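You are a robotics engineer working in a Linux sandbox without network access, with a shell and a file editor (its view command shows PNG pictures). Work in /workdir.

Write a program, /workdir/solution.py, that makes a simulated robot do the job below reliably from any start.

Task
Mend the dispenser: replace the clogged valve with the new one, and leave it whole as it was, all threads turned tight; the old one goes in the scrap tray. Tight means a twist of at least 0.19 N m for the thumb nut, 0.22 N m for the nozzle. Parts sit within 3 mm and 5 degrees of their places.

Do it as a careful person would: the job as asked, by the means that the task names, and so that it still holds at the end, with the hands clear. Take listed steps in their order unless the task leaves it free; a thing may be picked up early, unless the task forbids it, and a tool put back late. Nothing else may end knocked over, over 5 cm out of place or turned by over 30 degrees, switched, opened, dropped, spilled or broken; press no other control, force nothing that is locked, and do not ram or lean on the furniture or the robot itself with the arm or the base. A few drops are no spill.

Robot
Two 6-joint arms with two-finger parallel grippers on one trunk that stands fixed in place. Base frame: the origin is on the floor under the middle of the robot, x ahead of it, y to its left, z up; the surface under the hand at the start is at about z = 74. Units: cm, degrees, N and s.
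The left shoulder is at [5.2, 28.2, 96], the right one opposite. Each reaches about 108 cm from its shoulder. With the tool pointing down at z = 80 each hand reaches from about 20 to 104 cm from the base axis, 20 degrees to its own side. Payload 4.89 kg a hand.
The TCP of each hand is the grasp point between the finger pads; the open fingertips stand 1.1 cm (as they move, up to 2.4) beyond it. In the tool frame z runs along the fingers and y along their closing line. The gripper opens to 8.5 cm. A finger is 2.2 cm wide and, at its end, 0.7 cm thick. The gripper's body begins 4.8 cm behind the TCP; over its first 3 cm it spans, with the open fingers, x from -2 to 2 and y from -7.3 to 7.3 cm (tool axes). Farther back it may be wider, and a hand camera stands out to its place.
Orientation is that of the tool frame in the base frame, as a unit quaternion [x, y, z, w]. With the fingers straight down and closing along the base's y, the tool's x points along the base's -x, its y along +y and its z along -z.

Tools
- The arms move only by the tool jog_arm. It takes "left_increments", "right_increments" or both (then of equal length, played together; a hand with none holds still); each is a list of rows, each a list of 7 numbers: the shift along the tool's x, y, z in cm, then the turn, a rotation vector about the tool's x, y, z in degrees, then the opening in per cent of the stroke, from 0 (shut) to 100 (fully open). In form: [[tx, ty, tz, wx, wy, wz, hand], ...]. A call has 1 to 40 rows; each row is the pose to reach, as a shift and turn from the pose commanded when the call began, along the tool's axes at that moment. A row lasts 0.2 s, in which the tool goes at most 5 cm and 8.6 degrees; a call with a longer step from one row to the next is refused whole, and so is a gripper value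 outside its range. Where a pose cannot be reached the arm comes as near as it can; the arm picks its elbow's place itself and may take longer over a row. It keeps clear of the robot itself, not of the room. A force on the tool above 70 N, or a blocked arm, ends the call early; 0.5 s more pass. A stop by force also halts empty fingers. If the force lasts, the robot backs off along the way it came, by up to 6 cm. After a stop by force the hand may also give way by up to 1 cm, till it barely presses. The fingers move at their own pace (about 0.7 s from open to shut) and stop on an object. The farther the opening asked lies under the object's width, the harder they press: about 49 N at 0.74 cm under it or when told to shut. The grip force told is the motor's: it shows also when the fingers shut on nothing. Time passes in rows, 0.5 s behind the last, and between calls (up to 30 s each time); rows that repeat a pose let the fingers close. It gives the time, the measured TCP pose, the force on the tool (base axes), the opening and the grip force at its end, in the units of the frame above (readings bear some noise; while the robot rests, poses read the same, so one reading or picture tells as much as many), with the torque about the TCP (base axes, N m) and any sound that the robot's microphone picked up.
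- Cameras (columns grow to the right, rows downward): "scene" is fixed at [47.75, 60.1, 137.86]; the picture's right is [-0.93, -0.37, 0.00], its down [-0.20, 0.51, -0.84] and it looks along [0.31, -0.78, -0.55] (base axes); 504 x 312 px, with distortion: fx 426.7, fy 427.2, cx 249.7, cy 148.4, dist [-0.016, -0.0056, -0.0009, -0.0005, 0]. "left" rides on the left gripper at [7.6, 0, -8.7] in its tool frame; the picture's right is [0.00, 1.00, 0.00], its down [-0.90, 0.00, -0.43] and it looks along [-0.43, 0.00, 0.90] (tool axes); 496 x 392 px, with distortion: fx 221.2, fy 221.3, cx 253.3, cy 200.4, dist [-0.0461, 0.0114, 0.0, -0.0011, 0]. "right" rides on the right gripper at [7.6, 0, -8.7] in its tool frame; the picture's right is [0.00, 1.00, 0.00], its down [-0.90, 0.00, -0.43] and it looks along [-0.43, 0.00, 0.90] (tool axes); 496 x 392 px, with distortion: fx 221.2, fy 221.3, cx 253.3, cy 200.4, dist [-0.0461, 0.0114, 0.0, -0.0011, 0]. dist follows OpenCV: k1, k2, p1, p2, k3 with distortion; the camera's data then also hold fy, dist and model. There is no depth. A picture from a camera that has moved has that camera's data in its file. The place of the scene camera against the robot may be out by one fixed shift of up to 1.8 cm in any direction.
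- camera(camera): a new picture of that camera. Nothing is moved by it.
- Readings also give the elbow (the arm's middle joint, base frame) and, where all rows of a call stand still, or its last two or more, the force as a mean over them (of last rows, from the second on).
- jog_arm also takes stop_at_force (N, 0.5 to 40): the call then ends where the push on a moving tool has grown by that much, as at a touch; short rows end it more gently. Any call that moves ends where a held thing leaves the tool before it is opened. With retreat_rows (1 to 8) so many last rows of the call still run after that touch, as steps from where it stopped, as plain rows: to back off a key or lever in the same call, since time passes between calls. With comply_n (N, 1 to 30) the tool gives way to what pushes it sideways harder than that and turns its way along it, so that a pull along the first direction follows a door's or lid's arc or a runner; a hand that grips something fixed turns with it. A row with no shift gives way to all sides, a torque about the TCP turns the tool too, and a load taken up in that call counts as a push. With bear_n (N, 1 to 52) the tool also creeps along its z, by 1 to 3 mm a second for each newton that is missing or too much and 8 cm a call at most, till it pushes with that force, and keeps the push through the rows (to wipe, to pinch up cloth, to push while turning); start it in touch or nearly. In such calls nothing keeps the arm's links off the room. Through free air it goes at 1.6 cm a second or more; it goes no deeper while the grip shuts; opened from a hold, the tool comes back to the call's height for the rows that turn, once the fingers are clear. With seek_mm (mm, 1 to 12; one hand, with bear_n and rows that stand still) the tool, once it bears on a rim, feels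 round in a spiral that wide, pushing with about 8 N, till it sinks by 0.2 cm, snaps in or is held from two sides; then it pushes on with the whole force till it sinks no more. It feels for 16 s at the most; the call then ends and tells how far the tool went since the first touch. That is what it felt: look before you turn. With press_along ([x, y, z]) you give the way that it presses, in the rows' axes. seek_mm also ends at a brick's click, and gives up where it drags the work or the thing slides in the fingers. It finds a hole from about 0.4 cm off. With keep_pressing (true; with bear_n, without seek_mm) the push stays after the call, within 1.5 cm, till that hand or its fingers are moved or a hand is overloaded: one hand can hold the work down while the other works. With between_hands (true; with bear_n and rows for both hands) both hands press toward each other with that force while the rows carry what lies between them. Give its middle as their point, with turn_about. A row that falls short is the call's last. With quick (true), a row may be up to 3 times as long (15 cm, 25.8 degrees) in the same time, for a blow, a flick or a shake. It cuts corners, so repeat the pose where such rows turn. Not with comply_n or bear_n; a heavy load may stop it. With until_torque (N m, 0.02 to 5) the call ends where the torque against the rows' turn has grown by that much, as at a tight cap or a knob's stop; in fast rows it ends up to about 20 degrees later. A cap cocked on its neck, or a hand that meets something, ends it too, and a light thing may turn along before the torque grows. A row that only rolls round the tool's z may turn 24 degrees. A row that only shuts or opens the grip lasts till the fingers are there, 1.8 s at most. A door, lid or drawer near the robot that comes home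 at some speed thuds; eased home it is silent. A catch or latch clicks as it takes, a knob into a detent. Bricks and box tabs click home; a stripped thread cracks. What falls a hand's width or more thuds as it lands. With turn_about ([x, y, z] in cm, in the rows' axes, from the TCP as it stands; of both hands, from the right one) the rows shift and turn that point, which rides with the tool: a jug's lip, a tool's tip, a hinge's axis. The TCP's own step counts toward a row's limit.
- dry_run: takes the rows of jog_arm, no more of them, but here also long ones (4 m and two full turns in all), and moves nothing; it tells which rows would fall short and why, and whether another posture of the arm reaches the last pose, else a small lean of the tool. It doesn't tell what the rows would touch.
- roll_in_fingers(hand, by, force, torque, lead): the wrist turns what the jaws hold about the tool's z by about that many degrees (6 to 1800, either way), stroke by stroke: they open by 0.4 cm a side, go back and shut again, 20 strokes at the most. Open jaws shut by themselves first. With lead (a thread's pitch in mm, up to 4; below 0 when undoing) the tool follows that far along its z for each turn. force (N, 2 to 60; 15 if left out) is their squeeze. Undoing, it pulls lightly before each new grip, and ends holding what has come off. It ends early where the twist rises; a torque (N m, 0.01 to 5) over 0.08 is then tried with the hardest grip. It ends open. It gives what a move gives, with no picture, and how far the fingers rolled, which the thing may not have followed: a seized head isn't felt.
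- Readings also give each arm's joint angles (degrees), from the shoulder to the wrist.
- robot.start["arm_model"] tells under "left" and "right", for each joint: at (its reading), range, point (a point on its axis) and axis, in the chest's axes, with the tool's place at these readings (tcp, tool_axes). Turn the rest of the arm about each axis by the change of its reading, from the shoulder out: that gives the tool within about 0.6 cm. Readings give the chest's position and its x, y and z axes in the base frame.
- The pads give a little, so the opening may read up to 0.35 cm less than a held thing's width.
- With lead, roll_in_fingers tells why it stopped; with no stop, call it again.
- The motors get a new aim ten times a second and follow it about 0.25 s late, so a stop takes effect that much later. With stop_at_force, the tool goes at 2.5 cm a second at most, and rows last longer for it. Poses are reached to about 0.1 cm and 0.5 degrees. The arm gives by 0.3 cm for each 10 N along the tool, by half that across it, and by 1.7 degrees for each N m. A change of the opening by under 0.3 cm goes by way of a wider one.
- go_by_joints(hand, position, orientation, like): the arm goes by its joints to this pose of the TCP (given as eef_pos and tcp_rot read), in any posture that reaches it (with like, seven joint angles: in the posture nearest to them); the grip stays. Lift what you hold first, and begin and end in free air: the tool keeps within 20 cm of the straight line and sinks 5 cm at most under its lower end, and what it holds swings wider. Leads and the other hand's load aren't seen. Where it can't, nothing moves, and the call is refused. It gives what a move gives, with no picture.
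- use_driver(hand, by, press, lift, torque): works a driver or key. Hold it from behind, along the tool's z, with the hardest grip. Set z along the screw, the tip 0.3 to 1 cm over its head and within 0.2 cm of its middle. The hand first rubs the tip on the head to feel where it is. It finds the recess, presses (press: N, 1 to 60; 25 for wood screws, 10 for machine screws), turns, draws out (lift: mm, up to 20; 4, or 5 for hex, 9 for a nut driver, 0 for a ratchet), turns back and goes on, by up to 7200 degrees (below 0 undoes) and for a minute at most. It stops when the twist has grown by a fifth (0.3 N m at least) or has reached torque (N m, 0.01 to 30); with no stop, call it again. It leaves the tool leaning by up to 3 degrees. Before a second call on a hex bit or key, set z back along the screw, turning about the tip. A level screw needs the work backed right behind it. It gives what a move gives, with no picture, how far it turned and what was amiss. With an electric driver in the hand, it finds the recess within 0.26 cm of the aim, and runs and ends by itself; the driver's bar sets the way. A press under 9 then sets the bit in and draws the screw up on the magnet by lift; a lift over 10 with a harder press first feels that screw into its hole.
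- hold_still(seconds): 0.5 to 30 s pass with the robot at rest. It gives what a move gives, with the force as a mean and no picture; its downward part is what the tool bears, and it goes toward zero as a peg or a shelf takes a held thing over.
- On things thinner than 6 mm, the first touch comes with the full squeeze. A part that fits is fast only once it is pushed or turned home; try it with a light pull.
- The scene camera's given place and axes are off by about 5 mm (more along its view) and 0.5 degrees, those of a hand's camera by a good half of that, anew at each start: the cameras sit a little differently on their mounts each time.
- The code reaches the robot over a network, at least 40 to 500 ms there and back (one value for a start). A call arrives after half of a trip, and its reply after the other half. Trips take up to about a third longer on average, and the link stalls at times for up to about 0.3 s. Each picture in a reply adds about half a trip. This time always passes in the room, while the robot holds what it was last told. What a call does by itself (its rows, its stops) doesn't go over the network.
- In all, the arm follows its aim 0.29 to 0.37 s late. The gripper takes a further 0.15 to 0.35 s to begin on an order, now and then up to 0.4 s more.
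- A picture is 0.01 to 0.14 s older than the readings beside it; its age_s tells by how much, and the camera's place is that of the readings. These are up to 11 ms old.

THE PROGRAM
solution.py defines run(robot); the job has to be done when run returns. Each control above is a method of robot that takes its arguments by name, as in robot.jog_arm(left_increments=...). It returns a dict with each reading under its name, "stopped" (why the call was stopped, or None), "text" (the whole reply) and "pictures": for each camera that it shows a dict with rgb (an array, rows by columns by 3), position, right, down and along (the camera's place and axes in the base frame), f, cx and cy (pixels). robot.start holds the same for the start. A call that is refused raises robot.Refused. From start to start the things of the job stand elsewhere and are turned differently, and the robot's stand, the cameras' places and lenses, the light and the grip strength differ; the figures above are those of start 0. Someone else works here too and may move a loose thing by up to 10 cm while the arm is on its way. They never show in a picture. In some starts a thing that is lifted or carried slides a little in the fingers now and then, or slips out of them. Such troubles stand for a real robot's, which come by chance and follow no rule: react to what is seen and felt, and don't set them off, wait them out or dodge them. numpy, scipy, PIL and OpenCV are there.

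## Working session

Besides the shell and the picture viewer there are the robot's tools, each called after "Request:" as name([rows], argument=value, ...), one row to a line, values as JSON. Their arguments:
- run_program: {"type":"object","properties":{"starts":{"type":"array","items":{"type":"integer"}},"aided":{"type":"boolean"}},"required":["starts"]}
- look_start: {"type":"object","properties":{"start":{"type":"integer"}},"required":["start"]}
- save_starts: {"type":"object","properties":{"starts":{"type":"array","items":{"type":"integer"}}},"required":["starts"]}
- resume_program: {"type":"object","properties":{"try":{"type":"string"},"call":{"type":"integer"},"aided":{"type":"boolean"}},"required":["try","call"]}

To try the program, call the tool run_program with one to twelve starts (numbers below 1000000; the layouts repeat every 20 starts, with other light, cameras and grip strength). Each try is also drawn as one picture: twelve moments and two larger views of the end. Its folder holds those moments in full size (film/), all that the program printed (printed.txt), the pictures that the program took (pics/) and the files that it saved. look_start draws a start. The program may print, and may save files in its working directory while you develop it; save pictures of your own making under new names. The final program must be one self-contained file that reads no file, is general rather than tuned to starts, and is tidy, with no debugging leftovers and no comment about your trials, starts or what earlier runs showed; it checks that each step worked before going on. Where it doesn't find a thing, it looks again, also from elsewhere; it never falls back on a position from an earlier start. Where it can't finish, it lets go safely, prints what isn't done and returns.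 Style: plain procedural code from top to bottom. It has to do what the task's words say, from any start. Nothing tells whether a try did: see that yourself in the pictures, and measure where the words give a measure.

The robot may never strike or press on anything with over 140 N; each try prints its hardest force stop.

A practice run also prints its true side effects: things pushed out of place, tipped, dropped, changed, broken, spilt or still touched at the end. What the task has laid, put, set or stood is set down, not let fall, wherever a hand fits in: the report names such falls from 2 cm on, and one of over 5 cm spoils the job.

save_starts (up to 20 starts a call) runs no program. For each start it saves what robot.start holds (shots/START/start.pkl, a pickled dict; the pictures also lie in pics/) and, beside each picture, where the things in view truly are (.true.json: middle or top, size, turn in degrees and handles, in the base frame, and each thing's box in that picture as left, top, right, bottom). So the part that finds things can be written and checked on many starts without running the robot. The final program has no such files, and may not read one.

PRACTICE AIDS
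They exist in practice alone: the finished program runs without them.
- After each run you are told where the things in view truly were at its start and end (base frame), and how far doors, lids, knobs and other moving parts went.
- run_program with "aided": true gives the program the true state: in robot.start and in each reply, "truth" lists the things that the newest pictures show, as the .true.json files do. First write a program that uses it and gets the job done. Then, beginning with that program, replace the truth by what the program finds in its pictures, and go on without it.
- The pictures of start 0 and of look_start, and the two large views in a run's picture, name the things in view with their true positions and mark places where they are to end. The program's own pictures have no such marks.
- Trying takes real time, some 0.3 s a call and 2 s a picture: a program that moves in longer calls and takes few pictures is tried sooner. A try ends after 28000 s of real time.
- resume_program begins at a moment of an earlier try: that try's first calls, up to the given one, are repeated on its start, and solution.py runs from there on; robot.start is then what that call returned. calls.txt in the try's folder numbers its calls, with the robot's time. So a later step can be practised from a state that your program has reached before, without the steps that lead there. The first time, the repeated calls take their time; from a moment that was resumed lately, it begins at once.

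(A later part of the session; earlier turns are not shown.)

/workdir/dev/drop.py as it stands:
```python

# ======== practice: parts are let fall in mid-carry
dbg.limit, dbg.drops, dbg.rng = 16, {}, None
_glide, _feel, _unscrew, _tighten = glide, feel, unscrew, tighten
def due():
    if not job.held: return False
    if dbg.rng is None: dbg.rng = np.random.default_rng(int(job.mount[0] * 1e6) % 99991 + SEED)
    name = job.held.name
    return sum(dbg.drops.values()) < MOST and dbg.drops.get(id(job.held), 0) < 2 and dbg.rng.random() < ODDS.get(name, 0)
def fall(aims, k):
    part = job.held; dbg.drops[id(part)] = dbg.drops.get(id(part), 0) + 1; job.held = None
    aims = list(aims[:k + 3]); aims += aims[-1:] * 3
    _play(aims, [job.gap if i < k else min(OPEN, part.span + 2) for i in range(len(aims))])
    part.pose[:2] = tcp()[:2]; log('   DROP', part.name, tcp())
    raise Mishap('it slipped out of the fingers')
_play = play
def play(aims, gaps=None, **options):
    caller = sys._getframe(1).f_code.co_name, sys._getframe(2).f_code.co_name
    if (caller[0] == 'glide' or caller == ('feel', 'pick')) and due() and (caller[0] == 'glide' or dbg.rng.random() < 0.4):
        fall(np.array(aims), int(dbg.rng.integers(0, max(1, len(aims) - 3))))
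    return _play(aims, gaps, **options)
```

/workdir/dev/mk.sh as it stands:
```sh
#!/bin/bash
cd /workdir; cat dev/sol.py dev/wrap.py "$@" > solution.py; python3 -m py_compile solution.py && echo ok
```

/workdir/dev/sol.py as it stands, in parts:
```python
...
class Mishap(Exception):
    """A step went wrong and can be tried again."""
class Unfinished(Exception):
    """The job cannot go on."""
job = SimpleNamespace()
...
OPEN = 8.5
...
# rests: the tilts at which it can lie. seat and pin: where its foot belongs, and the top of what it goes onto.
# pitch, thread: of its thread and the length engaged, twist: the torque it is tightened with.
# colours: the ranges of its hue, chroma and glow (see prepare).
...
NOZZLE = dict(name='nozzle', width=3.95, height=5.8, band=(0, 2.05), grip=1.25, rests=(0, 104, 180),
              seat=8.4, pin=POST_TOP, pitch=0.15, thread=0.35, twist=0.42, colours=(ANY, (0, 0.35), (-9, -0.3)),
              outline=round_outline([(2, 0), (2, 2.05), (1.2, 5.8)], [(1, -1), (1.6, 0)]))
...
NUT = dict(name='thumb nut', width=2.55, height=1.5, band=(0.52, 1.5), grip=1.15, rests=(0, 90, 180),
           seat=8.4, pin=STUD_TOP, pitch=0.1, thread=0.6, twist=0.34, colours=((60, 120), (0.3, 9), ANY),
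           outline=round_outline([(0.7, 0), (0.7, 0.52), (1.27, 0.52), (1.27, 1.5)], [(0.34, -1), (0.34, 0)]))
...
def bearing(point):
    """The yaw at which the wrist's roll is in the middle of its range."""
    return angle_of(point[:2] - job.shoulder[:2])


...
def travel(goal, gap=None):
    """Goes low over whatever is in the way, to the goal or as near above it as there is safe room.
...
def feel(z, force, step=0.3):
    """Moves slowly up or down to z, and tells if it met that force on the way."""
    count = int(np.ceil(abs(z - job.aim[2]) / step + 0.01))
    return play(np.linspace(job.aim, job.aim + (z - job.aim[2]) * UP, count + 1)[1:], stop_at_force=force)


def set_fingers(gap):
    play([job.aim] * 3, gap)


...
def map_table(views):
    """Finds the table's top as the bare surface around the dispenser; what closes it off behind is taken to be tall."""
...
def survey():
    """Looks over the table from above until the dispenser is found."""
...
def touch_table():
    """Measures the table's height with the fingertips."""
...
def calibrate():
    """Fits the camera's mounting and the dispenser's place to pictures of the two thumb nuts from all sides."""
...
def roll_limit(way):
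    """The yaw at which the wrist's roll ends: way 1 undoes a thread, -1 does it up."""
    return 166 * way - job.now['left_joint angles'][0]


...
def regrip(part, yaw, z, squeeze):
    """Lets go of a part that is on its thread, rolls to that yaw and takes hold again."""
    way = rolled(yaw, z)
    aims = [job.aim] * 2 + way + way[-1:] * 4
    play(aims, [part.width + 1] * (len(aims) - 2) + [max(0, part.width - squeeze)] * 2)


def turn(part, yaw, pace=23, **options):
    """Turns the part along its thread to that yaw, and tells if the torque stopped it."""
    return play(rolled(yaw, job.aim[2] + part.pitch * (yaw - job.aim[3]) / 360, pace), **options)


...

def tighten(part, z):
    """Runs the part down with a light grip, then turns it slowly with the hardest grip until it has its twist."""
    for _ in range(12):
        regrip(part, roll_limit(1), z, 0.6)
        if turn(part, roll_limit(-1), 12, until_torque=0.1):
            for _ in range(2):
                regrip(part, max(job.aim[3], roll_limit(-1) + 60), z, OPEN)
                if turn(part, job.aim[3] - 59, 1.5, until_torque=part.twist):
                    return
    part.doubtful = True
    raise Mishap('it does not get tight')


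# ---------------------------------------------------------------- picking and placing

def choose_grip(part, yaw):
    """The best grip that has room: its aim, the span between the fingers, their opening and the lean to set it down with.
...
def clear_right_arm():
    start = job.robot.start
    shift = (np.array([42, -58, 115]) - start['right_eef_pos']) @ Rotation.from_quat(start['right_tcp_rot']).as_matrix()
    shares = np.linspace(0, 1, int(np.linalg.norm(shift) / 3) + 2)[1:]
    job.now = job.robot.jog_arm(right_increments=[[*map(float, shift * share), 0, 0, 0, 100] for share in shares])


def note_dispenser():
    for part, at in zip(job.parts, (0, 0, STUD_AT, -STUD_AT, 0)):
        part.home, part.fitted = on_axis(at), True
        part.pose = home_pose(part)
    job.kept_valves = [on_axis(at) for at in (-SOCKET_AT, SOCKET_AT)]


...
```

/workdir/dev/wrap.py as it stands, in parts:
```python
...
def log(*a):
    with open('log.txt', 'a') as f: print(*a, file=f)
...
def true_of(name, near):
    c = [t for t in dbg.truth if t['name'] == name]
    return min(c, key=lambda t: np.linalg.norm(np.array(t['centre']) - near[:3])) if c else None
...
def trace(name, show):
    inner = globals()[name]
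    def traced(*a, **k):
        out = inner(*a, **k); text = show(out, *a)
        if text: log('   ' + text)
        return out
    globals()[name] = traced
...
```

```bash
cd /workdir && cat > dev/tw3.py <<'E'

# ======== practice: where tightening ends
def take_stock():
    clear_right_arm(); views = survey(); map_table(views); note_dispenser(); touch_table(); calibrate(); note_dispenser()
    rng = np.random.default_rng(int(job.mount[0] * 1e6) % 99991)
    for part in (job.parts[2], job.parts[0]):
        grip = choose_grip(part, bearing(part.pose)); travel(grip.aim, grip.opening); feel(grip.aim[2], 5, 0.45); z = job.aim[2]
        yaw = lambda: true_of(part.name, part.pose)['yaw']
        for k in range(5):
            regrip(part, roll_limit(-1) + rng.uniform(0, 30), z, OPEN)
            turn(part, job.aim[3] + rng.uniform(100, 290))
            regrip(part, roll_limit(1), z, 0.6)
            turn(part, roll_limit(-1), 12, until_torque=0.1); a = yaw()
            regrip(part, max(job.aim[3], roll_limit(-1) + 60), z, OPEN); b = yaw(); h = job.aim[3]
            stopped = turn(part, job.aim[3] - 59, 1.5, until_torque=part.twist); c = yaw(); h -= job.aim[3]
            turn(part, job.aim[3] - 6, 1.5); d = yaw(); T = job.now['left_ft_torque'][2]
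            turn(part, job.aim[3] - 6, 1.5); e = yaw(); T2 = job.now['left_ft_torque'][2]; F = job.now['left_finger_force']
            set_fingers(part.width + 1.2)
            log('   ENDS', part.name, 'run-down', a, 'regrip', b, 'slow', c, stopped, 'hand %.0f' % h, '+6', d, T, '+12', e, T2, 'open', yaw(), 'grip', F)
    raise Unfinished('test over')
E
dev/mk.sh dev/tw3.py
```

```text
ok
```

Request:
run_program(starts=[2,3,4,5,6,7], aided=true)

```text
start 2: the program ran to its end; ended at 357 s after 114 calls; force stops 0; side effects: none; picture: runs/023_start2/film.png
truly, at the start (base frame, cm): new valve middle [73.7, 30.2, 76.1], turned -32.0 degrees; clamp plate middle [68.0, 10.0, 82.0], turned -90.0 degrees; thumb nut middle [68.0, 16.4, 83.1], turned -90.0 degrees; thumb nut middle [68.0, 3.6, 83.1], turned -90.0 degrees; nozzle middle [68.0, 10.0, 85.3], turned -90.0 degrees; scrap top [62.4, -7.9, 74.4], turned -110.0 degrees; scrap tray middle [62.4, -7.9, 75.4], turned -110.0 degrees; green plug middle [51.5, -33.1, 74.9], turned 0.0 degrees; brown plug middle [58.0, -33.1, 74.9], turned 0.0 degrees; red plug middle [64.5, -33.1, 74.9], turned 0.0 degrees; yellow plug middle [71.0, -33.1, 74.9], turned 0.0 degrees
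truly, at the end (base frame, cm): new valve middle [73.7, 30.2, 76.1], turned -32.0 degrees; clamp plate middle [68.0, 10.0, 82.0], turned -90.0 degrees; thumb nut middle [68.0, 16.4, 83.1], turned -117.0 degrees; thumb nut middle [68.0, 3.6, 83.1], turned -90.0 degrees; nozzle middle [68.0, 10.0, 85.3], turned -110.0 degrees; scrap top [62.4, -7.9, 74.4], turned -110.0 degrees; scrap tray middle [62.4, -7.9, 75.4], turned -110.0 degrees; leaflet middle [96.9, -1.1, 87.3], turned -81.0 degrees
Stopped, since test over. Not done: finding the things; taking the dispenser apart; putting the clogged valve in the scrap tray; fitting the new valve and putting the dispenser together.

start 3: the program ran to its end; ended at 383 s after 114 calls; force stops 0; side effects: none; picture: runs/023_start3/film.png
truly, at the start (base frame, cm): new valve middle [72.5, 14.6, 76.1], turned -50.0 degrees; clamp plate middle [73.0, 0.0, 82.0], turned -90.0 degrees; thumb nut middle [73.0, 6.4, 83.1], turned -90.0 degrees; thumb nut middle [73.0, -6.4, 83.1], turned -90.0 degrees; nozzle middle [73.0, 0.0, 85.3], turned -90.0 degrees; scrap top [79.6, -22.0, 74.4], turned -73.0 degrees; green plug middle [56.5, -43.1, 74.9], turned 0.0 degrees
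truly, at the end (base frame, cm): new valve middle [72.5, 14.6, 76.1], turned -50.0 degrees; clamp plate middle [73.0, 0.0, 82.0], turned -90.0 degrees; thumb nut middle [73.0, 6.4, 83.1], turned -117.0 degrees; thumb nut middle [73.0, -6.4, 83.1], turned -90.0 degrees; nozzle middle [73.0, 0.0, 85.3], turned -109.0 degrees; scrap top [79.6, -22.0, 74.4], turned -73.0 degrees; leaflet middle [100.0, 5.7, 87.3], turned -86.0 degrees; scrap tray middle [79.6, -22.0, 75.4], turned -73.0 degrees
Stopped, since test over. Not done: finding the things; taking the dispenser apart; putting the clogged valve in the scrap tray; fitting the new valve and putting the dispenser together.

start 4: the program ran to its end; ended at 383 s after 114 calls; force stops 0; side effects: none; picture: runs/023_start4/film.png
truly, at the start (base frame, cm): water valve middle [73.0, 6.8, 79.5], turned -90.0 degrees; new valve middle [82.0, 18.3, 76.1], turned -61.0 degrees; clamp plate middle [73.0, 10.0, 82.0], turned -90.0 degrees; thumb nut middle [73.0, 16.4, 83.1], turned -90.0 degrees; thumb nut middle [73.0, 3.6, 83.1], turned -90.0 degrees; nozzle middle [73.0, 10.0, 85.3], turned -90.0 degrees; clogged valve middle [73.0, 13.2, 79.5], turned -90.0 degrees; scrap top [73.1, -8.5, 74.4], turned 80.0 degrees; brown plug middle [63.0, -33.1, 74.9], turned 0.0 degrees; green plug middle [56.5, -33.1, 74.9], turned 0.0 degrees; red plug middle [69.5, -33.1, 74.9], turned 0.0 degrees; yellow plug middle [76.0, -33.1, 74.9], turned 0.0 degrees; scrap tray middle [73.1, -8.5, 75.4], turned 80.0 degrees
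truly, at the end (base frame, cm): water valve middle [73.0, 6.8, 79.5], turned -90.0 degrees; new valve middle [82.0, 18.3, 76.1], turned -61.0 degrees; clamp plate middle [73.0, 10.0, 82.0], turned -90.0 degrees; thumb nut middle [73.0, 16.4, 83.1], turned -117.0 degrees; thumb nut middle [73.0, 3.6, 83.1], turned -90.0 degrees; nozzle middle [73.0, 10.0, 85.3], turned -110.0 degrees; clogged valve middle [73.0, 13.2, 79.5], turned -90.0 degrees; scrap top [73.1, -8.5, 74.4], turned 80.0 degrees; scrap tray middle [73.1, -8.5, 75.4], turned 80.0 degrees; leaflet middle [103.9, 11.7, 87.3], turned -98.0 degrees
Stopped, since test over. Not done: finding the things; taking the dispenser apart; putting the clogged valve in the scrap tray; fitting the new valve and putting the dispenser together.

start 5: the program ran to its end; ended at 343 s after 114 calls; force stops 0; side effects: none; picture: runs/023_start5/film.png
truly, at the start (base frame, cm): new valve middle [87.0, 24.2, 76.1], turned 4.0 degrees; clamp plate middle [78.0, 10.0, 82.0], turned -90.0 degrees; thumb nut middle [78.0, 16.4, 83.1], turned -90.0 degrees; thumb nut middle [78.0, 3.6, 83.1], turned -90.0 degrees; nozzle middle [78.0, 10.0, 85.3], turned -90.0 degrees; scrap top [86.3, -12.3, 74.4], turned -86.0 degrees; green plug middle [61.5, -33.1, 74.9], turned 0.0 degrees; brown plug middle [68.0, -33.1, 74.9], turned 0.0 degrees; red plug middle [74.5, -33.1, 74.9], turned 0.0 degrees
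truly, at the end (base frame, cm): new valve middle [87.0, 24.2, 76.1], turned 4.0 degrees; clamp plate middle [78.0, 10.0, 82.0], turned -90.0 degrees; thumb nut middle [78.0, 16.4, 83.1], turned -116.0 degrees; thumb nut middle [78.0, 3.6, 83.1], turned -90.0 degrees; nozzle middle [78.0, 10.0, 85.3], turned -111.0 degrees; scrap top [86.3, -12.3, 74.4], turned -86.0 degrees; scrap tray middle [86.3, -12.3, 75.4], turned -86.0 degrees; leaflet middle [107.9, 2.0, 87.3], turned -104.0 degrees
Stopped, since test over. Not done: finding the things; taking the dispenser apart; putting the clogged valve in the scrap tray; fitting the new valve and putting the dispenser together.

start 6: the program ran to its end; ended at 334 s after 114 calls; force stops 0; side effects: none; picture: runs/023_start6/film.png
truly, at the start (base frame, cm): new valve middle [77.2, -4.7, 76.1], turned -179.0 degrees; clamp plate middle [68.0, 5.0, 82.0], turned -90.0 degrees; thumb nut middle [68.0, 11.4, 83.1], turned -90.0 degrees; thumb nut middle [68.0, -1.4, 83.1], turned -90.0 degrees; nozzle middle [68.0, 5.0, 85.3], turned -90.0 degrees; scrap top [73.3, -19.1, 74.4], turned -96.0 degrees; brown plug middle [58.0, -38.1, 74.9], turned 0.0 degrees; green plug middle [51.5, -38.1, 74.9], turned 0.0 degrees; red plug middle [64.5, -38.1, 74.9], turned 0.0 degrees; scrap tray middle [73.3, -19.1, 75.4], turned -96.0 degrees; yellow plug middle [71.0, -38.1, 74.9], turned 0.0 degrees
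truly, at the end (base frame, cm): new valve middle [77.2, -4.7, 76.1], turned -179.0 degrees; clamp plate middle [68.0, 5.0, 82.0], turned -90.0 degrees; thumb nut middle [68.0, 11.4, 83.1], turned -117.0 degrees; thumb nut middle [68.0, -1.4, 83.1], turned -90.0 degrees; nozzle middle [68.0, 5.0, 85.3], turned -110.0 degrees; scrap top [73.3, -19.1, 74.4], turned -96.0 degrees; leaflet middle [95.7, -5.3, 87.3], turned -88.0 degrees; scrap tray middle [73.3, -19.1, 75.4], turned -96.0 degrees
Stopped, since test over. Not done: finding the things; taking the dispenser apart; putting the clogged valve in the scrap tray; fitting the new valve and putting the dispenser together.

start 7: the program ran to its end; ended at 356 s after 114 calls; force stops 0; side effects: none; picture: runs/023_start7/film.png
truly, at the start (base frame, cm): new valve middle [63.6, 19.9, 76.1], turned 138.0 degrees; clamp plate middle [68.0, 0.0, 82.0], turned -90.0 degrees; thumb nut middle [68.0, 6.4, 83.1], turned -90.0 degrees; thumb nut middle [68.0, -6.4, 83.1], turned -90.0 degrees; nozzle middle [68.0, 0.0, 85.3], turned -90.0 degrees; scrap top [72.5, -23.5, 74.4], turned -88.0 degrees; scrap tray middle [72.5, -23.5, 75.4], turned -88.0 degrees; green plug middle [51.5, -43.1, 74.9], turned 0.0 degrees; brown plug middle [58.0, -43.1, 74.9], turned 0.0 degrees; red plug middle [64.5, -43.1, 74.9], turned 0.0 degrees; yellow plug middle [71.0, -43.1, 74.9], turned 0.0 degrees
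truly, at the end (base frame, cm): new valve middle [63.6, 19.9, 76.1], turned 138.0 degrees; clamp plate middle [68.0, 0.0, 82.0], turned -90.0 degrees; thumb nut middle [68.0, 6.4, 83.1], turned -117.0 degrees; thumb nut middle [68.0, -6.4, 83.1], turned -90.0 degrees; nozzle middle [68.0, 0.0, 85.3], turned -110.0 degrees; scrap top [72.5, -23.5, 74.4], turned -88.0 degrees; leaflet middle [95.6, 1.3, 87.3], turned -79.0 degrees; scrap tray middle [72.5, -23.5, 75.4], turned -88.0 degrees; green plug middle [51.5, -43.1, 74.9], turned 0.0 degrees
Stopped, since test over. Not done: finding the things; taking the dispenser apart; putting the clogged valve in the scrap tray; fitting the new valve and putting the dispenser together.
```

```bash
cd /workdir && grep -h -E "ENDS|heard|CRASH" runs/023_*/log.txt | cut -c1-200
```

```text
   ENDS thumb nut run-down -95.0 regrip -95.0 slow -109.0 True hand 14 +6 -113.0 0.35 +12 -117.0 0.42 open -117.0 grip 42.8
   ENDS thumb nut run-down -103.0 regrip -103.0 slow -112.0 True hand 10 +6 -116.0 0.43 +12 -118.0 0.35 open -118.0 grip 43.4
   ENDS thumb nut run-down -95.0 regrip -94.0 slow -110.0 True hand 18 +6 -113.0 0.38 +12 -117.0 0.28 open -117.0 grip 42.8
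   ENDS thumb nut run-down -106.0 regrip -106.0 slow -109.0 True hand 4 +6 -113.0 0.32 +12 -117.0 0.46 open -117.0 grip 42.5
   ENDS thumb nut run-down -94.0 regrip -94.0 slow -109.0 True hand 31 +6 -113.0 0.37 +12 -117.0 0.46 open -117.0 grip 42.4
   ENDS nozzle run-down -100.0 regrip -99.0 slow -101.0 True hand 1 +6 -105.0 0.7 +12 -106.0 0.62 open -106.0 grip 42.8
   ENDS nozzle run-down -90.0 regrip -90.0 slow -101.0 True hand 14 +6 -105.0 0.7 +12 -108.0 0.79 open -108.0 grip 41.0
   ENDS nozzle run-down -101.0 regrip -101.0 slow -106.0 True hand 4 +6 -106.0 0.72 +12 -106.0 0.56 open -106.0 grip 42.8
   ENDS nozzle run-down -88.0 regrip -87.0 slow -101.0 True hand 14 +6 -104.0 0.59 +12 -109.0 0.36 open -109.0 grip 42.9
   ENDS nozzle run-down -102.0 regrip -102.0 slow -108.0 True hand 6 +6 -110.0 0.85 +12 -110.0 0.67 open -110.0 grip 43.1
   ENDS thumb nut run-down -92.0 regrip -92.0 slow -111.0 True hand 23 +6 -114.0 0.45 +12 -117.0 0.43 open -117.0 grip 39.1
   ENDS thumb nut run-down -95.0 regrip -95.0 slow -110.0 True hand 36 +6 -114.0 0.38 +12 -117.0 0.4 open -117.0 grip 39.8
   ENDS thumb nut run-down -95.0 regrip -95.0 slow -109.0 True hand 31 +6 -113.0 0.4 +12 -116.0 0.41 open -116.0 grip 39.8
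   ENDS thumb nut run-down -99.0 regrip -99.0 slow -113.0 True hand 13 +6 -116.0 0.42 +12 -117.0 0.36 open -118.0 grip 39.3
   ENDS thumb nut run-down -95.0 regrip -95.0 slow -110.0 True hand 31 +6 -113.0 0.42 +12 -117.0 0.46 open -117.0 grip 39.8
   ENDS nozzle run-down -91.0 regrip -91.0 slow -101.0 True hand 13 +6 -104.0 0.61 +12 -108.0 0.86 open -108.0 grip 39.6
   ENDS nozzle run-down -103.0 regrip -103.0 slow -105.0 True hand 1 +6 -107.0 0.8 +12 -108.0 0.6 open -108.0 grip 40.3
   ENDS nozzle run-down -94.0 regrip -93.0 slow -102.0 True hand 15 +6 -104.0 0.58 +12 -108.0 0.86 open -108.0 grip 36.5
   ENDS nozzle run-down -99.0 regrip -99.0 slow -104.0 True hand 5 +6 -107.0 0.79 +12 -111.0 0.96 open -111.0 grip 39.9
   ENDS nozzle run-down -101.0 regrip -101.0 slow -102.0 True hand 1 +6 -105.0 0.68 +12 -109.0 0.81 open -109.0 grip 39.1
   ENDS thumb nut run-down -93.0 regrip -92.0 slow -110.0 True hand 19 +6 -113.0 0.35 +12 -117.0 0.51 open -117.0 grip 45.8
   ENDS thumb nut run-down -99.0 regrip -98.0 slow -109.0 True hand 10 +6 -113.0 0.38 +12 -117.0 0.44 open -117.0 grip 46.4
   ENDS thumb nut run-down -91.0 regrip -90.0 slow -109.0 True hand 31 +6 -113.0 0.41 +12 -117.0 0.47 open -117.0 grip 45.5
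   ENDS thumb nut run-down -94.0 regrip -93.0 slow -110.0 True hand 18 +6 -113.0 0.37 +12 -117.0 0.49 open -117.0 grip 46.2
   ENDS thumb nut run-down -87.0 regrip -86.0 slow -109.0 True hand 26 +6 -113.0 0.32 +12 -117.0 0.49 open -117.0 grip 45.6
   ENDS nozzle run-down -98.0 regrip -97.0 slow -101.0 True hand 3 +6 -104.0 0.67 +12 -108.0 0.77 open -109.0 grip 46.5
   ENDS nozzle run-down -88.0 regrip -87.0 slow -101.0 True hand 13 +6 -104.0 0.5 +12 -109.0 0.87 open -109.0 grip 45.6
   ENDS nozzle run-down -89.0 regrip -88.0 slow -102.0 True hand 19 +6 -105.0 0.69 +12 -108.0 1.05 open -108.0 grip 42.8
   ENDS nozzle run-down -102.0 regrip -101.0 slow -102.0 True hand 0 +6 -105.0 0.47 +12 -109.0 0.79 open -109.0 grip 45.8
   ENDS nozzle run-down -93.0 regrip -91.0 slow -102.0 True hand 9 +6 -106.0 0.79 +12 -110.0 1.14 open -110.0 grip 46.1
   ENDS thumb nut run-down -99.0 regrip -98.0 slow -110.0 True hand 12 +6 -114.0 0.36 +12 -118.0 0.54 open -118.0 grip 43.8
   ENDS thumb nut run-down -101.0 regrip -101.0 slow -115.0 True hand 40 +6 -117.0 0.42 +12 -118.0 0.29 open -118.0 grip 43.9
   ENDS thumb nut run-down -95.0 regrip -94.0 slow -109.0 True hand 15 +6 -113.0 0.4 +12 -117.0 0.47 open -117.0 grip 43.9
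   ENDS thumb nut run-down -102.0 regrip -102.0 slow -111.0 True hand 8 +6 -115.0 0.39 +12 -118.0 0.44 open -118.0 grip 43.9
   ENDS thumb nut run-down -93.0 regrip -93.0 slow -109.0 True hand 18 +6 -113.0 0.39 +12 -116.0 0.44 open -116.0 grip 44.0
   ENDS nozzle run-down -101.0 regrip -101.0 slow -104.0 True hand 3 +6 -108.0 0.67 +12 -111.0 1.31 open -111.0 grip 43.5
   ENDS nozzle run-down -111.0 regrip -111.0 slow -111.0 True hand 5 +6 -111.0 1.04 +12 -111.0 0.74 open -111.0 grip 43.0
   ENDS nozzle run-down -111.0 regrip -111.0 slow -111.0 True hand 6 +6 -111.0 1.06 +12 -111.0 0.74 open -111.0 grip 42.9
   ENDS nozzle run-down -90.0 regrip -89.0 slow -100.0 True hand 11 +6 -100.0 0.21 +12 -103.0 0.57 open -103.0 grip 44.0
   ENDS nozzle run-down -103.0 regrip -103.0 slow -105.0 True hand 1 +6 -107.0 0.9 +12 -111.0 1.16 open -111.0 grip 43.6
   ENDS thumb nut run-down -96.0 regrip -96.0 slow -109.0 True hand 15 +6 -112.0 0.39 +12 -116.0 0.44 open -117.0 grip 39.0
   ENDS thumb nut run-down -106.0 regrip -106.0 slow -110.0 True hand 4 +6 -113.0 0.41 +12 -117.0 0.43 open -117.0 grip 38.5
   ENDS thumb nut run-down -106.0 regrip -106.0 slow -109.0 True hand 4 +6 -113.0 0.36 +12 -116.0 0.39 open -116.0 grip 38.6
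   ENDS thumb nut run-down -101.0 regrip -100.0 slow -109.0 True hand 9 +6 -113.0 0.39 +12 -116.0 0.52 open -117.0 grip 39.0
   ENDS thumb nut run-down -93.0 regrip -93.0 slow -110.0 True hand 19 +6 -113.0 0.34 +12 -117.0 0.41 open -117.0 grip 38.8
   ENDS nozzle run-down -94.0 regrip -94.0 slow -101.0 True hand 7 +6 -105.0 0.61 +12 -109.0 1.01 open -109.0 grip 38.7
   ENDS nozzle run-down -94.0 regrip -93.0 slow -102.0 True hand 17 +6 -105.0 0.63 +12 -109.0 0.97 open -109.0 grip 39.0
   ENDS nozzle run-down -88.0 regrip -88.0 slow -101.0 True hand 12 +6 -104.0 0.46 +12 -108.0 0.76 open -108.0 grip 38.4
   ENDS nozzle run-down -102.0 regrip -101.0 slow -102.0 True hand 0 +6 -105.0 0.5 +12 -109.0 1.02 open -109.0 grip 38.8
   ENDS nozzle run-down -95.0 regrip -93.0 slow -102.0 True hand 7 +6 -106.0 0.68 +12 -110.0 1.11 open -110.0 grip 39.0
   ENDS thumb nut run-down -103.0 regrip -103.0 slow -111.0 True hand 7 +6 -116.0 0.4 +12 -117.0 0.42 open -118.0 grip 43.6
   ENDS thumb nut run-down -96.0 regrip -96.0 slow -110.0 True hand 15 +6 -114.0 0.34 +12 -117.0 0.51 open -118.0 grip 43.9
   ENDS thumb nut run-down -95.0 regrip -95.0 slow -110.0 True hand 16 +6 -114.0 0.43 +12 -117.0 0.41 open -118.0 grip 44.1
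   ENDS thumb nut run-down -91.0 regrip -91.0 slow -109.0 True hand 26 +6 -113.0 0.35 +12 -117.0 0.42 open -117.0 grip 43.7
   ENDS thumb nut run-down -95.0 regrip -95.0 slow -110.0 True hand 15 +6 -114.0 0.36 +12 -117.0 0.5 open -117.0 grip 43.5
   ENDS nozzle run-down -96.0 regrip -95.0 slow -102.0 True hand 15 +6 -104.0 0.46 +12 -108.0 0.9 open -108.0 grip 39.3
   ENDS nozzle run-down -102.0 regrip -102.0 slow -103.0 True hand 0 +6 -106.0 0.71 +12 -109.0 1.1 open -109.0 grip 43.1
   ENDS nozzle run-down -103.0 regrip -103.0 slow -105.0 True hand 1 +6 -108.0 0.86 +12 -108.0 0.69 open -108.0 grip 44.0
   ENDS nozzle run-down -91.0 regrip -91.0 slow -102.0 True hand 17 +6 -105.0 0.76 +12 -108.0 0.71 open -108.0 grip 40.0
   ENDS nozzle run-down -92.0 regrip -92.0 slow -103.0 True hand 11 +6 -106.0 0.71 +12 -110.0 1.08 open -110.0 grip 43.5
```

```bash
cd /workdir && python3 - <<'E'
s=open('dev/sol.py').read()
def rep(a,b,n=1):
    global s
    assert s.count(a)==n,(s.count(a),a)
    s=s.replace(a,b)
a=s.index('def tighten'); b=s.index('# ---------------------------------------------------------------- picking and placing')
s=s[:a]+'''def takes_twist(part, z):
    """Turns the part on slowly with the hardest grip, and tells if it then stands against well over its twist."""
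    regrip(part, max(job.aim[3], roll_limit(-1) + 60), z, OPEN)
    if not turn(part, job.aim[3] - 52, 1.5, until_torque=1.75 * part.twist):
        return False
    turn(part, job.aim[3] - 6, 1.5)
    return job.now['left_ft_torque'][2] > 1.3 * part.twist


def tighten(part, z):
    """Runs the part down with a lighter grip until it meets its seat, then gives it its twist."""
    for _ in range(12):
        regrip(part, roll_limit(1), z, 0.6)
        if turn(part, roll_limit(-1), 12, until_torque=0.1) and (takes_twist(part, z) or takes_twist(part, z)):
            return
    part.doubtful = True
    raise Mishap('it does not get tight')


'''+s[b:]
rep('twist=0.42','twist=0.22'); rep('twist=0.34','twist=0.19')
rep('twist: the torque it is tightened with.','twist: the torque at which it counts as tight.')
open('dev/sol.py','w').write(s)
E
grep -n "def takes_twist" -A22 dev/sol.py | head -30
cat >> dev/wrap.py <<'E'
trace('takes_twist', lambda o, th, z: 'TWIST %s %s T %.2f grip %.0f' % (o, th.name, job.now['left_ft_torque'][2], job.now['left_finger_force']))
E
cat > /tmp/s.py <<'E'
SEED, MOST = 1, 4
ODDS = {'nozzle': .12, 'diffuser': .2, 'thumb nut': .2, 'clamp plate': .25, 'clogged valve': .3, 'new valve': .25}
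E
dev/mk.sh dev/drop.py /tmp/s.py
```

```text
912:def takes_twist(part, z):
913-    """Turns the part on slowly with the hardest grip, and tells if it then stands against well over its twist."""
914-    regrip(part, max(job.aim[3], roll_limit(-1) + 60), z, OPEN)
915-    if not turn(part, job.aim[3] - 52, 1.5, until_torque=1.75 * part.twist):
916-        return False
917-    turn(part, job.aim[3] - 6, 1.5)
918-    return job.now['left_ft_torque'][2] > 1.3 * part.twist
919-
920-
921-def tighten(part, z):
922-    """Runs the part down with a lighter grip until it meets its seat, then gives it its twist."""
923-    for _ in range(12):
924-        regrip(part, roll_limit(1), z, 0.6)
925-        if turn(part, roll_limit(-1), 12, until_torque=0.1) and (takes_twist(part, z) or takes_twist(part, z)):
926-            return
927-    part.doubtful = True
928-    raise Mishap('it does not get tight')
929-
930-
931-# ---------------------------------------------------------------- picking and placing
932-
933-def choose_grip(part, yaw):
934-    """The best grip that has room: its aim, the span between the fingers, their opening and the lean to set it down with.
ok
```

Request:
run_program(starts=[120,121,122,123,124,125,126,127,128,129,130,131], aided=true)

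```text
start 120: the program ran to its end; ended at 1098 s after 331 calls; force stops 0; side effects: none; picture: runs/024_start120/film.png
truly, at the start (base frame, cm): new valve middle [93.3, 17.0, 76.1], turned 40.0 degrees; clamp plate middle [73.0, 0.0, 82.0], turned -90.0 degrees; thumb nut middle [73.0, 6.4, 83.1], turned -90.0 degrees; thumb nut middle [73.0, -6.4, 83.1], turned -90.0 degrees; nozzle middle [73.0, 0.0, 85.3], turned -90.0 degrees; scrap top [82.8, -15.6, 74.4], turned -55.0 degrees; green plug middle [56.5, -43.1, 74.9], turned 0.0 degrees
truly, at the end (base frame, cm): clamp plate middle [73.1, -0.1, 82.0], turned -90.0 degrees; thumb nut middle [73.0, 6.4, 83.1], turned 170.0 degrees; thumb nut middle [73.0, -6.4, 83.1], turned 175.0 degrees; nozzle middle [73.0, 0.0, 85.3], turned -44.0 degrees; clogged valve middle [81.0, -17.8, 75.5], turned -144.0 degrees; scrap top [82.9, -15.6, 74.4], turned -55.0 degrees; scrap tray middle [82.9, -15.6, 75.4], turned -55.0 degrees; leaflet middle [104.1, -10.1, 87.3], turned -99.0 degrees
The valve is replaced, and the dispenser is whole and tight.

start 121: the program ran to its end; ended at 998 s after 336 calls; force stops 0; side effects: none; picture: runs/024_start121/film.png
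truly, at the start (base frame, cm): new valve middle [73.2, 25.3, 76.1], turned -159.0 degrees; clamp plate middle [73.0, 5.0, 82.0], turned -90.0 degrees; thumb nut middle [73.0, 11.4, 83.1], turned -90.0 degrees; thumb nut middle [73.0, -1.4, 83.1], turned -90.0 degrees; nozzle middle [73.0, 5.0, 85.3], turned -90.0 degrees; scrap top [85.1, -6.3, 74.4], turned -124.0 degrees; brown plug middle [63.0, -38.1, 74.9], turned 0.0 degrees; green plug middle [56.5, -38.1, 74.9], turned 0.0 degrees; red plug middle [69.5, -38.1, 74.9], turned 0.0 degrees; yellow plug middle [76.0, -38.1, 74.9], turned 0.0 degrees; scrap tray middle [85.1, -6.3, 75.4], turned -124.0 degrees
truly, at the end (base frame, cm): clamp plate middle [73.0, 5.0, 82.0], turned -90.0 degrees; thumb nut middle [73.0, 11.4, 83.1], turned 40.0 degrees; thumb nut middle [73.0, -1.4, 83.1], turned 164.0 degrees; nozzle middle [73.0, 5.0, 85.3], turned -43.0 degrees; clogged valve middle [85.2, -6.5, 75.5], turned 37.0 degrees; scrap top [85.1, -6.3, 74.4], turned -124.0 degrees; scrap tray middle [85.1, -6.3, 75.4], turned -124.0 degrees; leaflet middle [105.3, -7.4, 87.3], turned -88.0 degrees
The valve is replaced, and the dispenser is whole and tight.

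start 122: the program ran to its end; ended at 513 s after 173 calls; force stops 0; side effects: dh clogged on the floor; dh clogged was dropped, not set down; picture: runs/024_start122/film.png
truly, at the start (base frame, cm): new valve middle [73.7, 30.2, 76.1], turned -32.0 degrees; clamp plate middle [68.0, 10.0, 82.0], turned -90.0 degrees; thumb nut middle [68.0, 16.4, 83.1], turned -90.0 degrees; thumb nut middle [68.0, 3.6, 83.1], turned -90.0 degrees; nozzle middle [68.0, 10.0, 85.3], turned -90.0 degrees; scrap top [62.4, -7.9, 74.4], turned -110.0 degrees; scrap tray middle [62.4, -7.9, 75.4], turned -110.0 degrees; green plug middle [51.5, -33.1, 74.9], turned 0.0 degrees; brown plug middle [58.0, -33.1, 74.9], turned 0.0 degrees; red plug middle [64.5, -33.1, 74.9], turned 0.0 degrees; yellow plug middle [71.0, -33.1, 74.9], turned 0.0 degrees
truly, at the end (base frame, cm): water valve middle [68.0, 6.8, 79.5], turned -90.0 degrees; new valve middle [73.7, 30.2, 76.1], turned -32.0 degrees; clamp plate middle [52.4, 19.9, 74.4], turned -90.0 degrees; diffuser middle [57.1, 8.4, 74.9], turned -104.0 degrees; thumb nut middle [53.9, 0.0, 74.7], turned 45.0 degrees; thumb nut middle [74.7, -4.8, 74.7], turned 59.0 degrees; nozzle middle [64.9, 26.1, 76.9], turned -173.0 degrees; scrap top [62.4, -7.9, 74.4], turned -110.0 degrees; leaflet middle [96.9, -1.1, 87.3], turned -81.0 degrees
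Stopped, since the clogged valve was not found. Not done: putting the clogged valve in the scrap tray; fitting the new valve and putting the dispenser together.

start 123: the program ran to its end; ended at 540 s after 182 calls; force stops 0; side effects: none; picture: runs/024_start123/film.png
truly, at the start (base frame, cm): new valve middle [72.5, 14.6, 76.1], turned -50.0 degrees; clamp plate middle [73.0, 0.0, 82.0], turned -90.0 degrees; thumb nut middle [73.0, 6.4, 83.1], turned -90.0 degrees; thumb nut middle [73.0, -6.4, 83.1], turned -90.0 degrees; nozzle middle [73.0, 0.0, 85.3], turned -90.0 degrees; scrap top [79.6, -22.0, 74.4], turned -73.0 degrees; green plug middle [56.5, -43.1, 74.9], turned 0.0 degrees; brown plug middle [63.0, -43.1, 74.9], turned 0.0 degrees; red plug middle [69.5, -43.1, 74.9], turned 0.0 degrees; scrap tray middle [79.6, -22.0, 75.4], turned -73.0 degrees
truly, at the end (base frame, cm): new valve middle [72.5, 14.6, 76.1], turned -50.0 degrees; clamp plate middle [73.0, 0.0, 82.0], turned -90.0 degrees; diffuser middle [61.4, -5.0, 74.9], turned -90.0 degrees; thumb nut middle [62.9, 24.4, 74.7], turned 12.0 degrees; thumb nut middle [16.1, -4.3, 5.9], turned -161.0 degrees; nozzle middle [64.1, -14.9, 76.9], turned 173.0 degrees; scrap top [79.6, -22.0, 74.4], turned -73.0 degrees; leaflet middle [100.0, 5.7, 87.3], turned -86.0 degrees; green plug middle [56.5, -43.1, 74.9], turned 0.0 degrees
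Stopped, since the thumb nut was not found. Not done: taking the dispenser apart; putting the clogged valve in the scrap tray; fitting the new valve and putting the dispenser together.

start 124: the program ran to its end; ended at 1135 s after 382 calls; force stops 0; side effects: dh clogged was dropped, not set down; picture: runs/024_start124/film.png
truly, at the start (base frame, cm): new valve middle [82.0, 18.3, 76.1], turned -61.0 degrees; clamp plate middle [73.0, 10.0, 82.0], turned -90.0 degrees; thumb nut middle [73.0, 16.4, 83.1], turned -90.0 degrees; thumb nut middle [73.0, 3.6, 83.1], turned -90.0 degrees; nozzle middle [73.0, 10.0, 85.3], turned -90.0 degrees; scrap top [73.1, -8.5, 74.4], turned 80.0 degrees; green plug middle [56.5, -33.1, 74.9], turned 0.0 degrees; brown plug middle [63.0, -33.1, 74.9], turned 0.0 degrees; scrap tray middle [73.1, -8.5, 75.4], turned 80.0 degrees; red plug middle [69.5, -33.1, 74.9], turned 0.0 degrees; yellow plug middle [76.0, -33.1, 74.9], turned 0.0 degrees
truly, at the end (base frame, cm): clamp plate middle [73.0, 10.0, 82.0], turned -90.0 degrees; thumb nut middle [73.0, 16.4, 83.1], turned 121.0 degrees; thumb nut middle [73.0, 3.6, 83.1], turned -176.0 degrees; nozzle middle [73.0, 10.0, 85.3], turned -38.0 degrees; clogged valve middle [73.3, -8.5, 76.5], turned -28.0 degrees; scrap top [73.1, -8.5, 74.4], turned 80.0 degrees; scrap tray middle [73.1, -8.5, 75.4], turned 80.0 degrees; leaflet middle [103.9, 11.7, 87.3], turned -98.0 degrees
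The valve is replaced, and the dispenser is whole and tight.

start 125: the program ran to its end; ended at 1248 s after 415 calls; force stops 0; side effects: none; picture: runs/024_start125/film.png
truly, at the start (base frame, cm): new valve middle [87.0, 24.2, 76.1], turned 4.0 degrees; clamp plate middle [78.0, 10.0, 82.0], turned -90.0 degrees; thumb nut middle [78.0, 16.4, 83.1], turned -90.0 degrees; thumb nut middle [78.0, 3.6, 83.1], turned -90.0 degrees; nozzle middle [78.0, 10.0, 85.3], turned -90.0 degrees; scrap top [86.3, -12.3, 74.4], turned -86.0 degrees; green plug middle [61.5, -33.1, 74.9], turned 0.0 degrees; brown plug middle [68.0, -33.1, 74.9], turned 0.0 degrees
truly, at the end (base frame, cm): clamp plate middle [78.0, 9.9, 82.0], turned -90.0 degrees; thumb nut middle [78.0, 16.4, 83.1], turned 163.0 degrees; thumb nut middle [78.0, 3.6, 83.1], turned 172.0 degrees; nozzle middle [78.0, 10.0, 85.3], turned -37.0 degrees; clogged valve middle [87.4, -12.9, 76.5], turned -27.0 degrees; scrap top [86.3, -12.3, 74.4], turned -86.0 degrees; scrap tray middle [86.3, -12.3, 75.4], turned -86.0 degrees; leaflet middle [107.9, 2.0, 87.3], turned -104.0 degrees
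The valve is replaced, and the dispenser is whole and tight.

start 126: the program ran to its end; ended at 951 s after 306 calls; force stops 0; side effects: none; picture: runs/024_start126/film.png
truly, at the start (base frame, cm): new valve middle [77.2, -4.7, 76.1], turned -179.0 degrees; clamp plate middle [68.0, 5.0, 82.0], turned -90.0 degrees; thumb nut middle [68.0, 11.4, 83.1], turned -90.0 degrees; thumb nut middle [68.0, -1.4, 83.1], turned -90.0 degrees; nozzle middle [68.0, 5.0, 85.3], turned -90.0 degrees; scrap top [73.3, -19.1, 74.4], turned -96.0 degrees; scrap tray middle [73.3, -19.1, 75.4], turned -96.0 degrees; green plug middle [51.5, -38.1, 74.9], turned 0.0 degrees; brown plug middle [58.0, -38.1, 74.9], turned 0.0 degrees; red plug middle [64.5, -38.1, 74.9], turned 0.0 degrees
truly, at the end (base frame, cm): clamp plate middle [68.1, 5.1, 82.0], turned -90.0 degrees; thumb nut middle [68.0, 11.4, 83.1], turned -157.0 degrees; thumb nut middle [68.0, -1.4, 83.1], turned -168.0 degrees; nozzle middle [68.0, 5.0, 85.3], turned -59.0 degrees; clogged valve middle [72.6, -18.3, 76.5], turned -35.0 degrees; scrap top [73.3, -19.1, 74.4], turned -96.0 degrees; scrap tray middle [73.3, -19.1, 75.4], turned -96.0 degrees; leaflet middle [95.7, -5.3, 87.3], turned -88.0 degrees
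The valve is replaced, and the dispenser is whole and tight.

start 127: the program ran to its end; ended at 1034 s after 335 calls; force stops 0; side effects: none; picture: runs/024_start127/film.png
truly, at the start (base frame, cm): new valve middle [63.6, 19.9, 76.1], turned 138.0 degrees; clamp plate middle [68.0, 0.0, 82.0], turned -90.0 degrees; thumb nut middle [68.0, 6.4, 83.1], turned -90.0 degrees; thumb nut middle [68.0, -6.4, 83.1], turned -90.0 degrees; nozzle middle [68.0, 0.0, 85.3], turned -90.0 degrees; scrap top [72.5, -23.5, 74.4], turned -88.0 degrees; scrap tray middle [72.5, -23.5, 75.4], turned -88.0 degrees; green plug middle [51.5, -43.1, 74.9], turned 0.0 degrees; brown plug middle [58.0, -43.1, 74.9], turned 0.0 degrees; red plug middle [64.5, -43.1, 74.9], turned 0.0 degrees; yellow plug middle [71.0, -43.1, 74.9], turned 0.0 degrees
truly, at the end (base frame, cm): clamp plate middle [68.0, 0.0, 82.0], turned -90.0 degrees; thumb nut middle [68.0, 6.4, 83.1], turned 168.0 degrees; thumb nut middle [68.0, -6.4, 83.1], turned 171.0 degrees; nozzle middle [68.0, 0.0, 85.3], turned -45.0 degrees; clogged valve middle [72.9, -23.8, 76.5], turned -37.0 degrees; scrap top [72.5, -23.5, 74.4], turned -88.0 degrees; scrap tray middle [72.5, -23.5, 75.4], turned -88.0 degrees; leaflet middle [95.6, 1.3, 87.3], turned -79.0 degrees; green plug middle [51.5, -43.1, 74.9], turned 0.0 degrees
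The valve is replaced, and the dispenser is whole and tight.

start 128: the program ran to its end; ended at 962 s after 300 calls; force stops 0; side effects: dh clogged was dropped, not set down; picture: runs/024_start128/film.png
truly, at the start (base frame, cm): new valve middle [69.6, 31.9, 76.1], turned -78.0 degrees; clamp plate middle [68.0, 10.0, 82.0], turned -90.0 degrees; thumb nut middle [68.0, 16.4, 83.1], turned -90.0 degrees; thumb nut middle [68.0, 3.6, 83.1], turned -90.0 degrees; nozzle middle [68.0, 10.0, 85.3], turned -90.0 degrees; scrap top [66.6, -9.7, 74.4], turned -66.0 degrees; scrap tray middle [66.6, -9.7, 75.4], turned -66.0 degrees; brown plug middle [58.0, -33.1, 74.9], turned 0.0 degrees; red plug middle [64.5, -33.1, 74.9], turned 0.0 degrees; green plug middle [51.5, -33.1, 74.9], turned 0.0 degrees; yellow plug middle [71.0, -33.1, 74.9], turned 0.0 degrees; leaflet middle [94.0, -0.7, 87.3], turned -99.0 degrees
truly, at the end (base frame, cm): clamp plate middle [68.0, 10.1, 82.0], turned -90.0 degrees; thumb nut middle [68.0, 16.4, 83.1], turned 168.0 degrees; thumb nut middle [68.0, 3.6, 83.1], turned 180.0 degrees; nozzle middle [68.0, 10.0, 85.3], turned -85.0 degrees; clogged valve middle [64.9, -8.4, 75.5], turned 169.0 degrees; scrap top [66.5, -9.6, 74.4], turned -66.0 degrees; scrap tray middle [66.5, -9.6, 75.4], turned -66.0 degrees; leaflet middle [94.0, -0.7, 87.3], turned -99.0 degrees
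The valve is replaced, and the dispenser is whole and tight.

start 129: the program ran to its end; ended at 1021 s after 334 calls; force stops 0; side effects: dh clogged was dropped, not set down; picture: runs/024_start129/film.png
truly, at the start (base frame, cm): new valve middle [77.4, 4.5, 76.1], turned -78.0 degrees; clamp plate middle [68.0, 0.0, 82.0], turned -90.0 degrees; thumb nut middle [68.0, 6.4, 83.1], turned -90.0 degrees; thumb nut middle [68.0, -6.4, 83.1], turned -90.0 degrees; nozzle middle [68.0, 0.0, 85.3], turned -90.0 degrees; scrap top [69.8, -18.6, 74.4], turned -87.0 degrees; scrap tray middle [69.8, -18.6, 75.4], turned -87.0 degrees; red plug middle [64.5, -43.1, 74.9], turned 0.0 degrees; brown plug middle [58.0, -43.1, 74.9], turned 0.0 degrees; yellow plug middle [71.0, -43.1, 74.9], turned 0.0 degrees; green plug middle [51.5, -43.1, 74.9], turned 0.0 degrees
truly, at the end (base frame, cm): clamp plate middle [68.0, -0.1, 82.0], turned -89.0 degrees; thumb nut middle [68.0, 6.4, 83.1], turned -163.0 degrees; thumb nut middle [68.0, -6.4, 83.1], turned -59.0 degrees; nozzle middle [68.0, 0.0, 85.3], turned -60.0 degrees; clogged valve middle [69.5, -22.1, 75.5], turned -72.0 degrees; scrap top [69.7, -18.6, 74.4], turned -86.0 degrees; scrap tray middle [69.7, -18.6, 75.4], turned -86.0 degrees; leaflet middle [97.9, 2.2, 87.3], turned -81.0 degrees; green plug middle [51.5, -43.1, 74.9], turned 0.0 degrees
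The valve is replaced, and the dispenser is whole and tight.

start 130: the program ran to its end; ended at 961 s after 317 calls; force stops 0; side effects: none; picture: runs/024_start130/film.png
truly, at the start (base frame, cm): new valve middle [74.4, 18.0, 76.1], turned 9.0 degrees; clamp plate middle [78.0, 5.0, 82.0], turned -90.0 degrees; thumb nut middle [78.0, 11.4, 83.1], turned -90.0 degrees; thumb nut middle [78.0, -1.4, 83.1], turned -90.0 degrees; nozzle middle [78.0, 5.0, 85.3], turned -90.0 degrees; scrap top [85.0, -14.7, 74.4], turned -78.0 degrees; green plug middle [61.5, -38.1, 74.9], turned 0.0 degrees
truly, at the end (base frame, cm): water valve middle [78.0, 1.8, 79.5], turned -90.0 degrees; new valve middle [77.9, 8.3, 79.5], turned 10.0 degrees; clamp plate middle [78.0, 5.0, 82.0], turned -90.0 degrees; thumb nut middle [78.0, 11.4, 83.1], turned -137.0 degrees; thumb nut middle [78.0, -1.4, 83.1], turned 178.0 degrees; nozzle middle [78.0, 5.0, 85.3], turned -41.0 degrees; clogged valve middle [85.1, -14.9, 75.5], turned -89.0 degrees; scrap top [85.0, -14.8, 74.4], turned -78.0 degrees; scrap tray middle [85.0, -14.8, 75.4], turned -78.0 degrees; leaflet middle [109.4, 1.8, 87.3], turned -84.0 degrees
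The valve is replaced, and the dispenser is whole and tight.

start 131: the program ran to its end; ended at 1017 s after 338 calls; force stops 0; side effects: none; picture: runs/024_start131/film.png
truly, at the start (base frame, cm): new valve middle [78.6, -1.2, 76.1], turned -120.0 degrees; clamp plate middle [63.0, 0.0, 82.0], turned -90.0 degrees; thumb nut middle [63.0, 6.4, 83.1], turned -90.0 degrees; thumb nut middle [63.0, -6.4, 83.1], turned -90.0 degrees; nozzle middle [63.0, 0.0, 85.3], turned -90.0 degrees; scrap top [64.2, -20.9, 74.4], turned -96.0 degrees; red plug middle [59.5, -43.1, 74.9], turned 0.0 degrees; yellow plug middle [66.0, -43.1, 74.9], turned 0.0 degrees; brown plug middle [53.0, -43.1, 74.9], turned 0.0 degrees; scrap tray middle [64.2, -20.9, 75.4], turned -96.0 degrees; green plug middle [46.5, -43.1, 74.9], turned 0.0 degrees
truly, at the end (base frame, cm): clamp plate middle [63.0, 0.0, 82.0], turned -90.0 degrees; thumb nut middle [63.0, 6.4, 83.1], turned 150.0 degrees; thumb nut middle [63.0, -6.4, 83.1], turned 178.0 degrees; nozzle middle [63.0, 0.0, 85.3], turned -48.0 degrees; clogged valve middle [64.5, -20.9, 76.5], turned -39.0 degrees; scrap top [64.2, -20.9, 74.4], turned -96.0 degrees; scrap tray middle [64.2, -20.9, 75.4], turned -96.0 degrees; leaflet middle [94.6, -4.1, 87.3], turned -96.0 degrees; green plug middle [46.5, -43.1, 74.9], turned 0.0 degrees; brown plug middle [53.0, -43.1, 74.9], turned 0.0 degrees
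The valve is replaced, and the dispenser is whole and tight.
```

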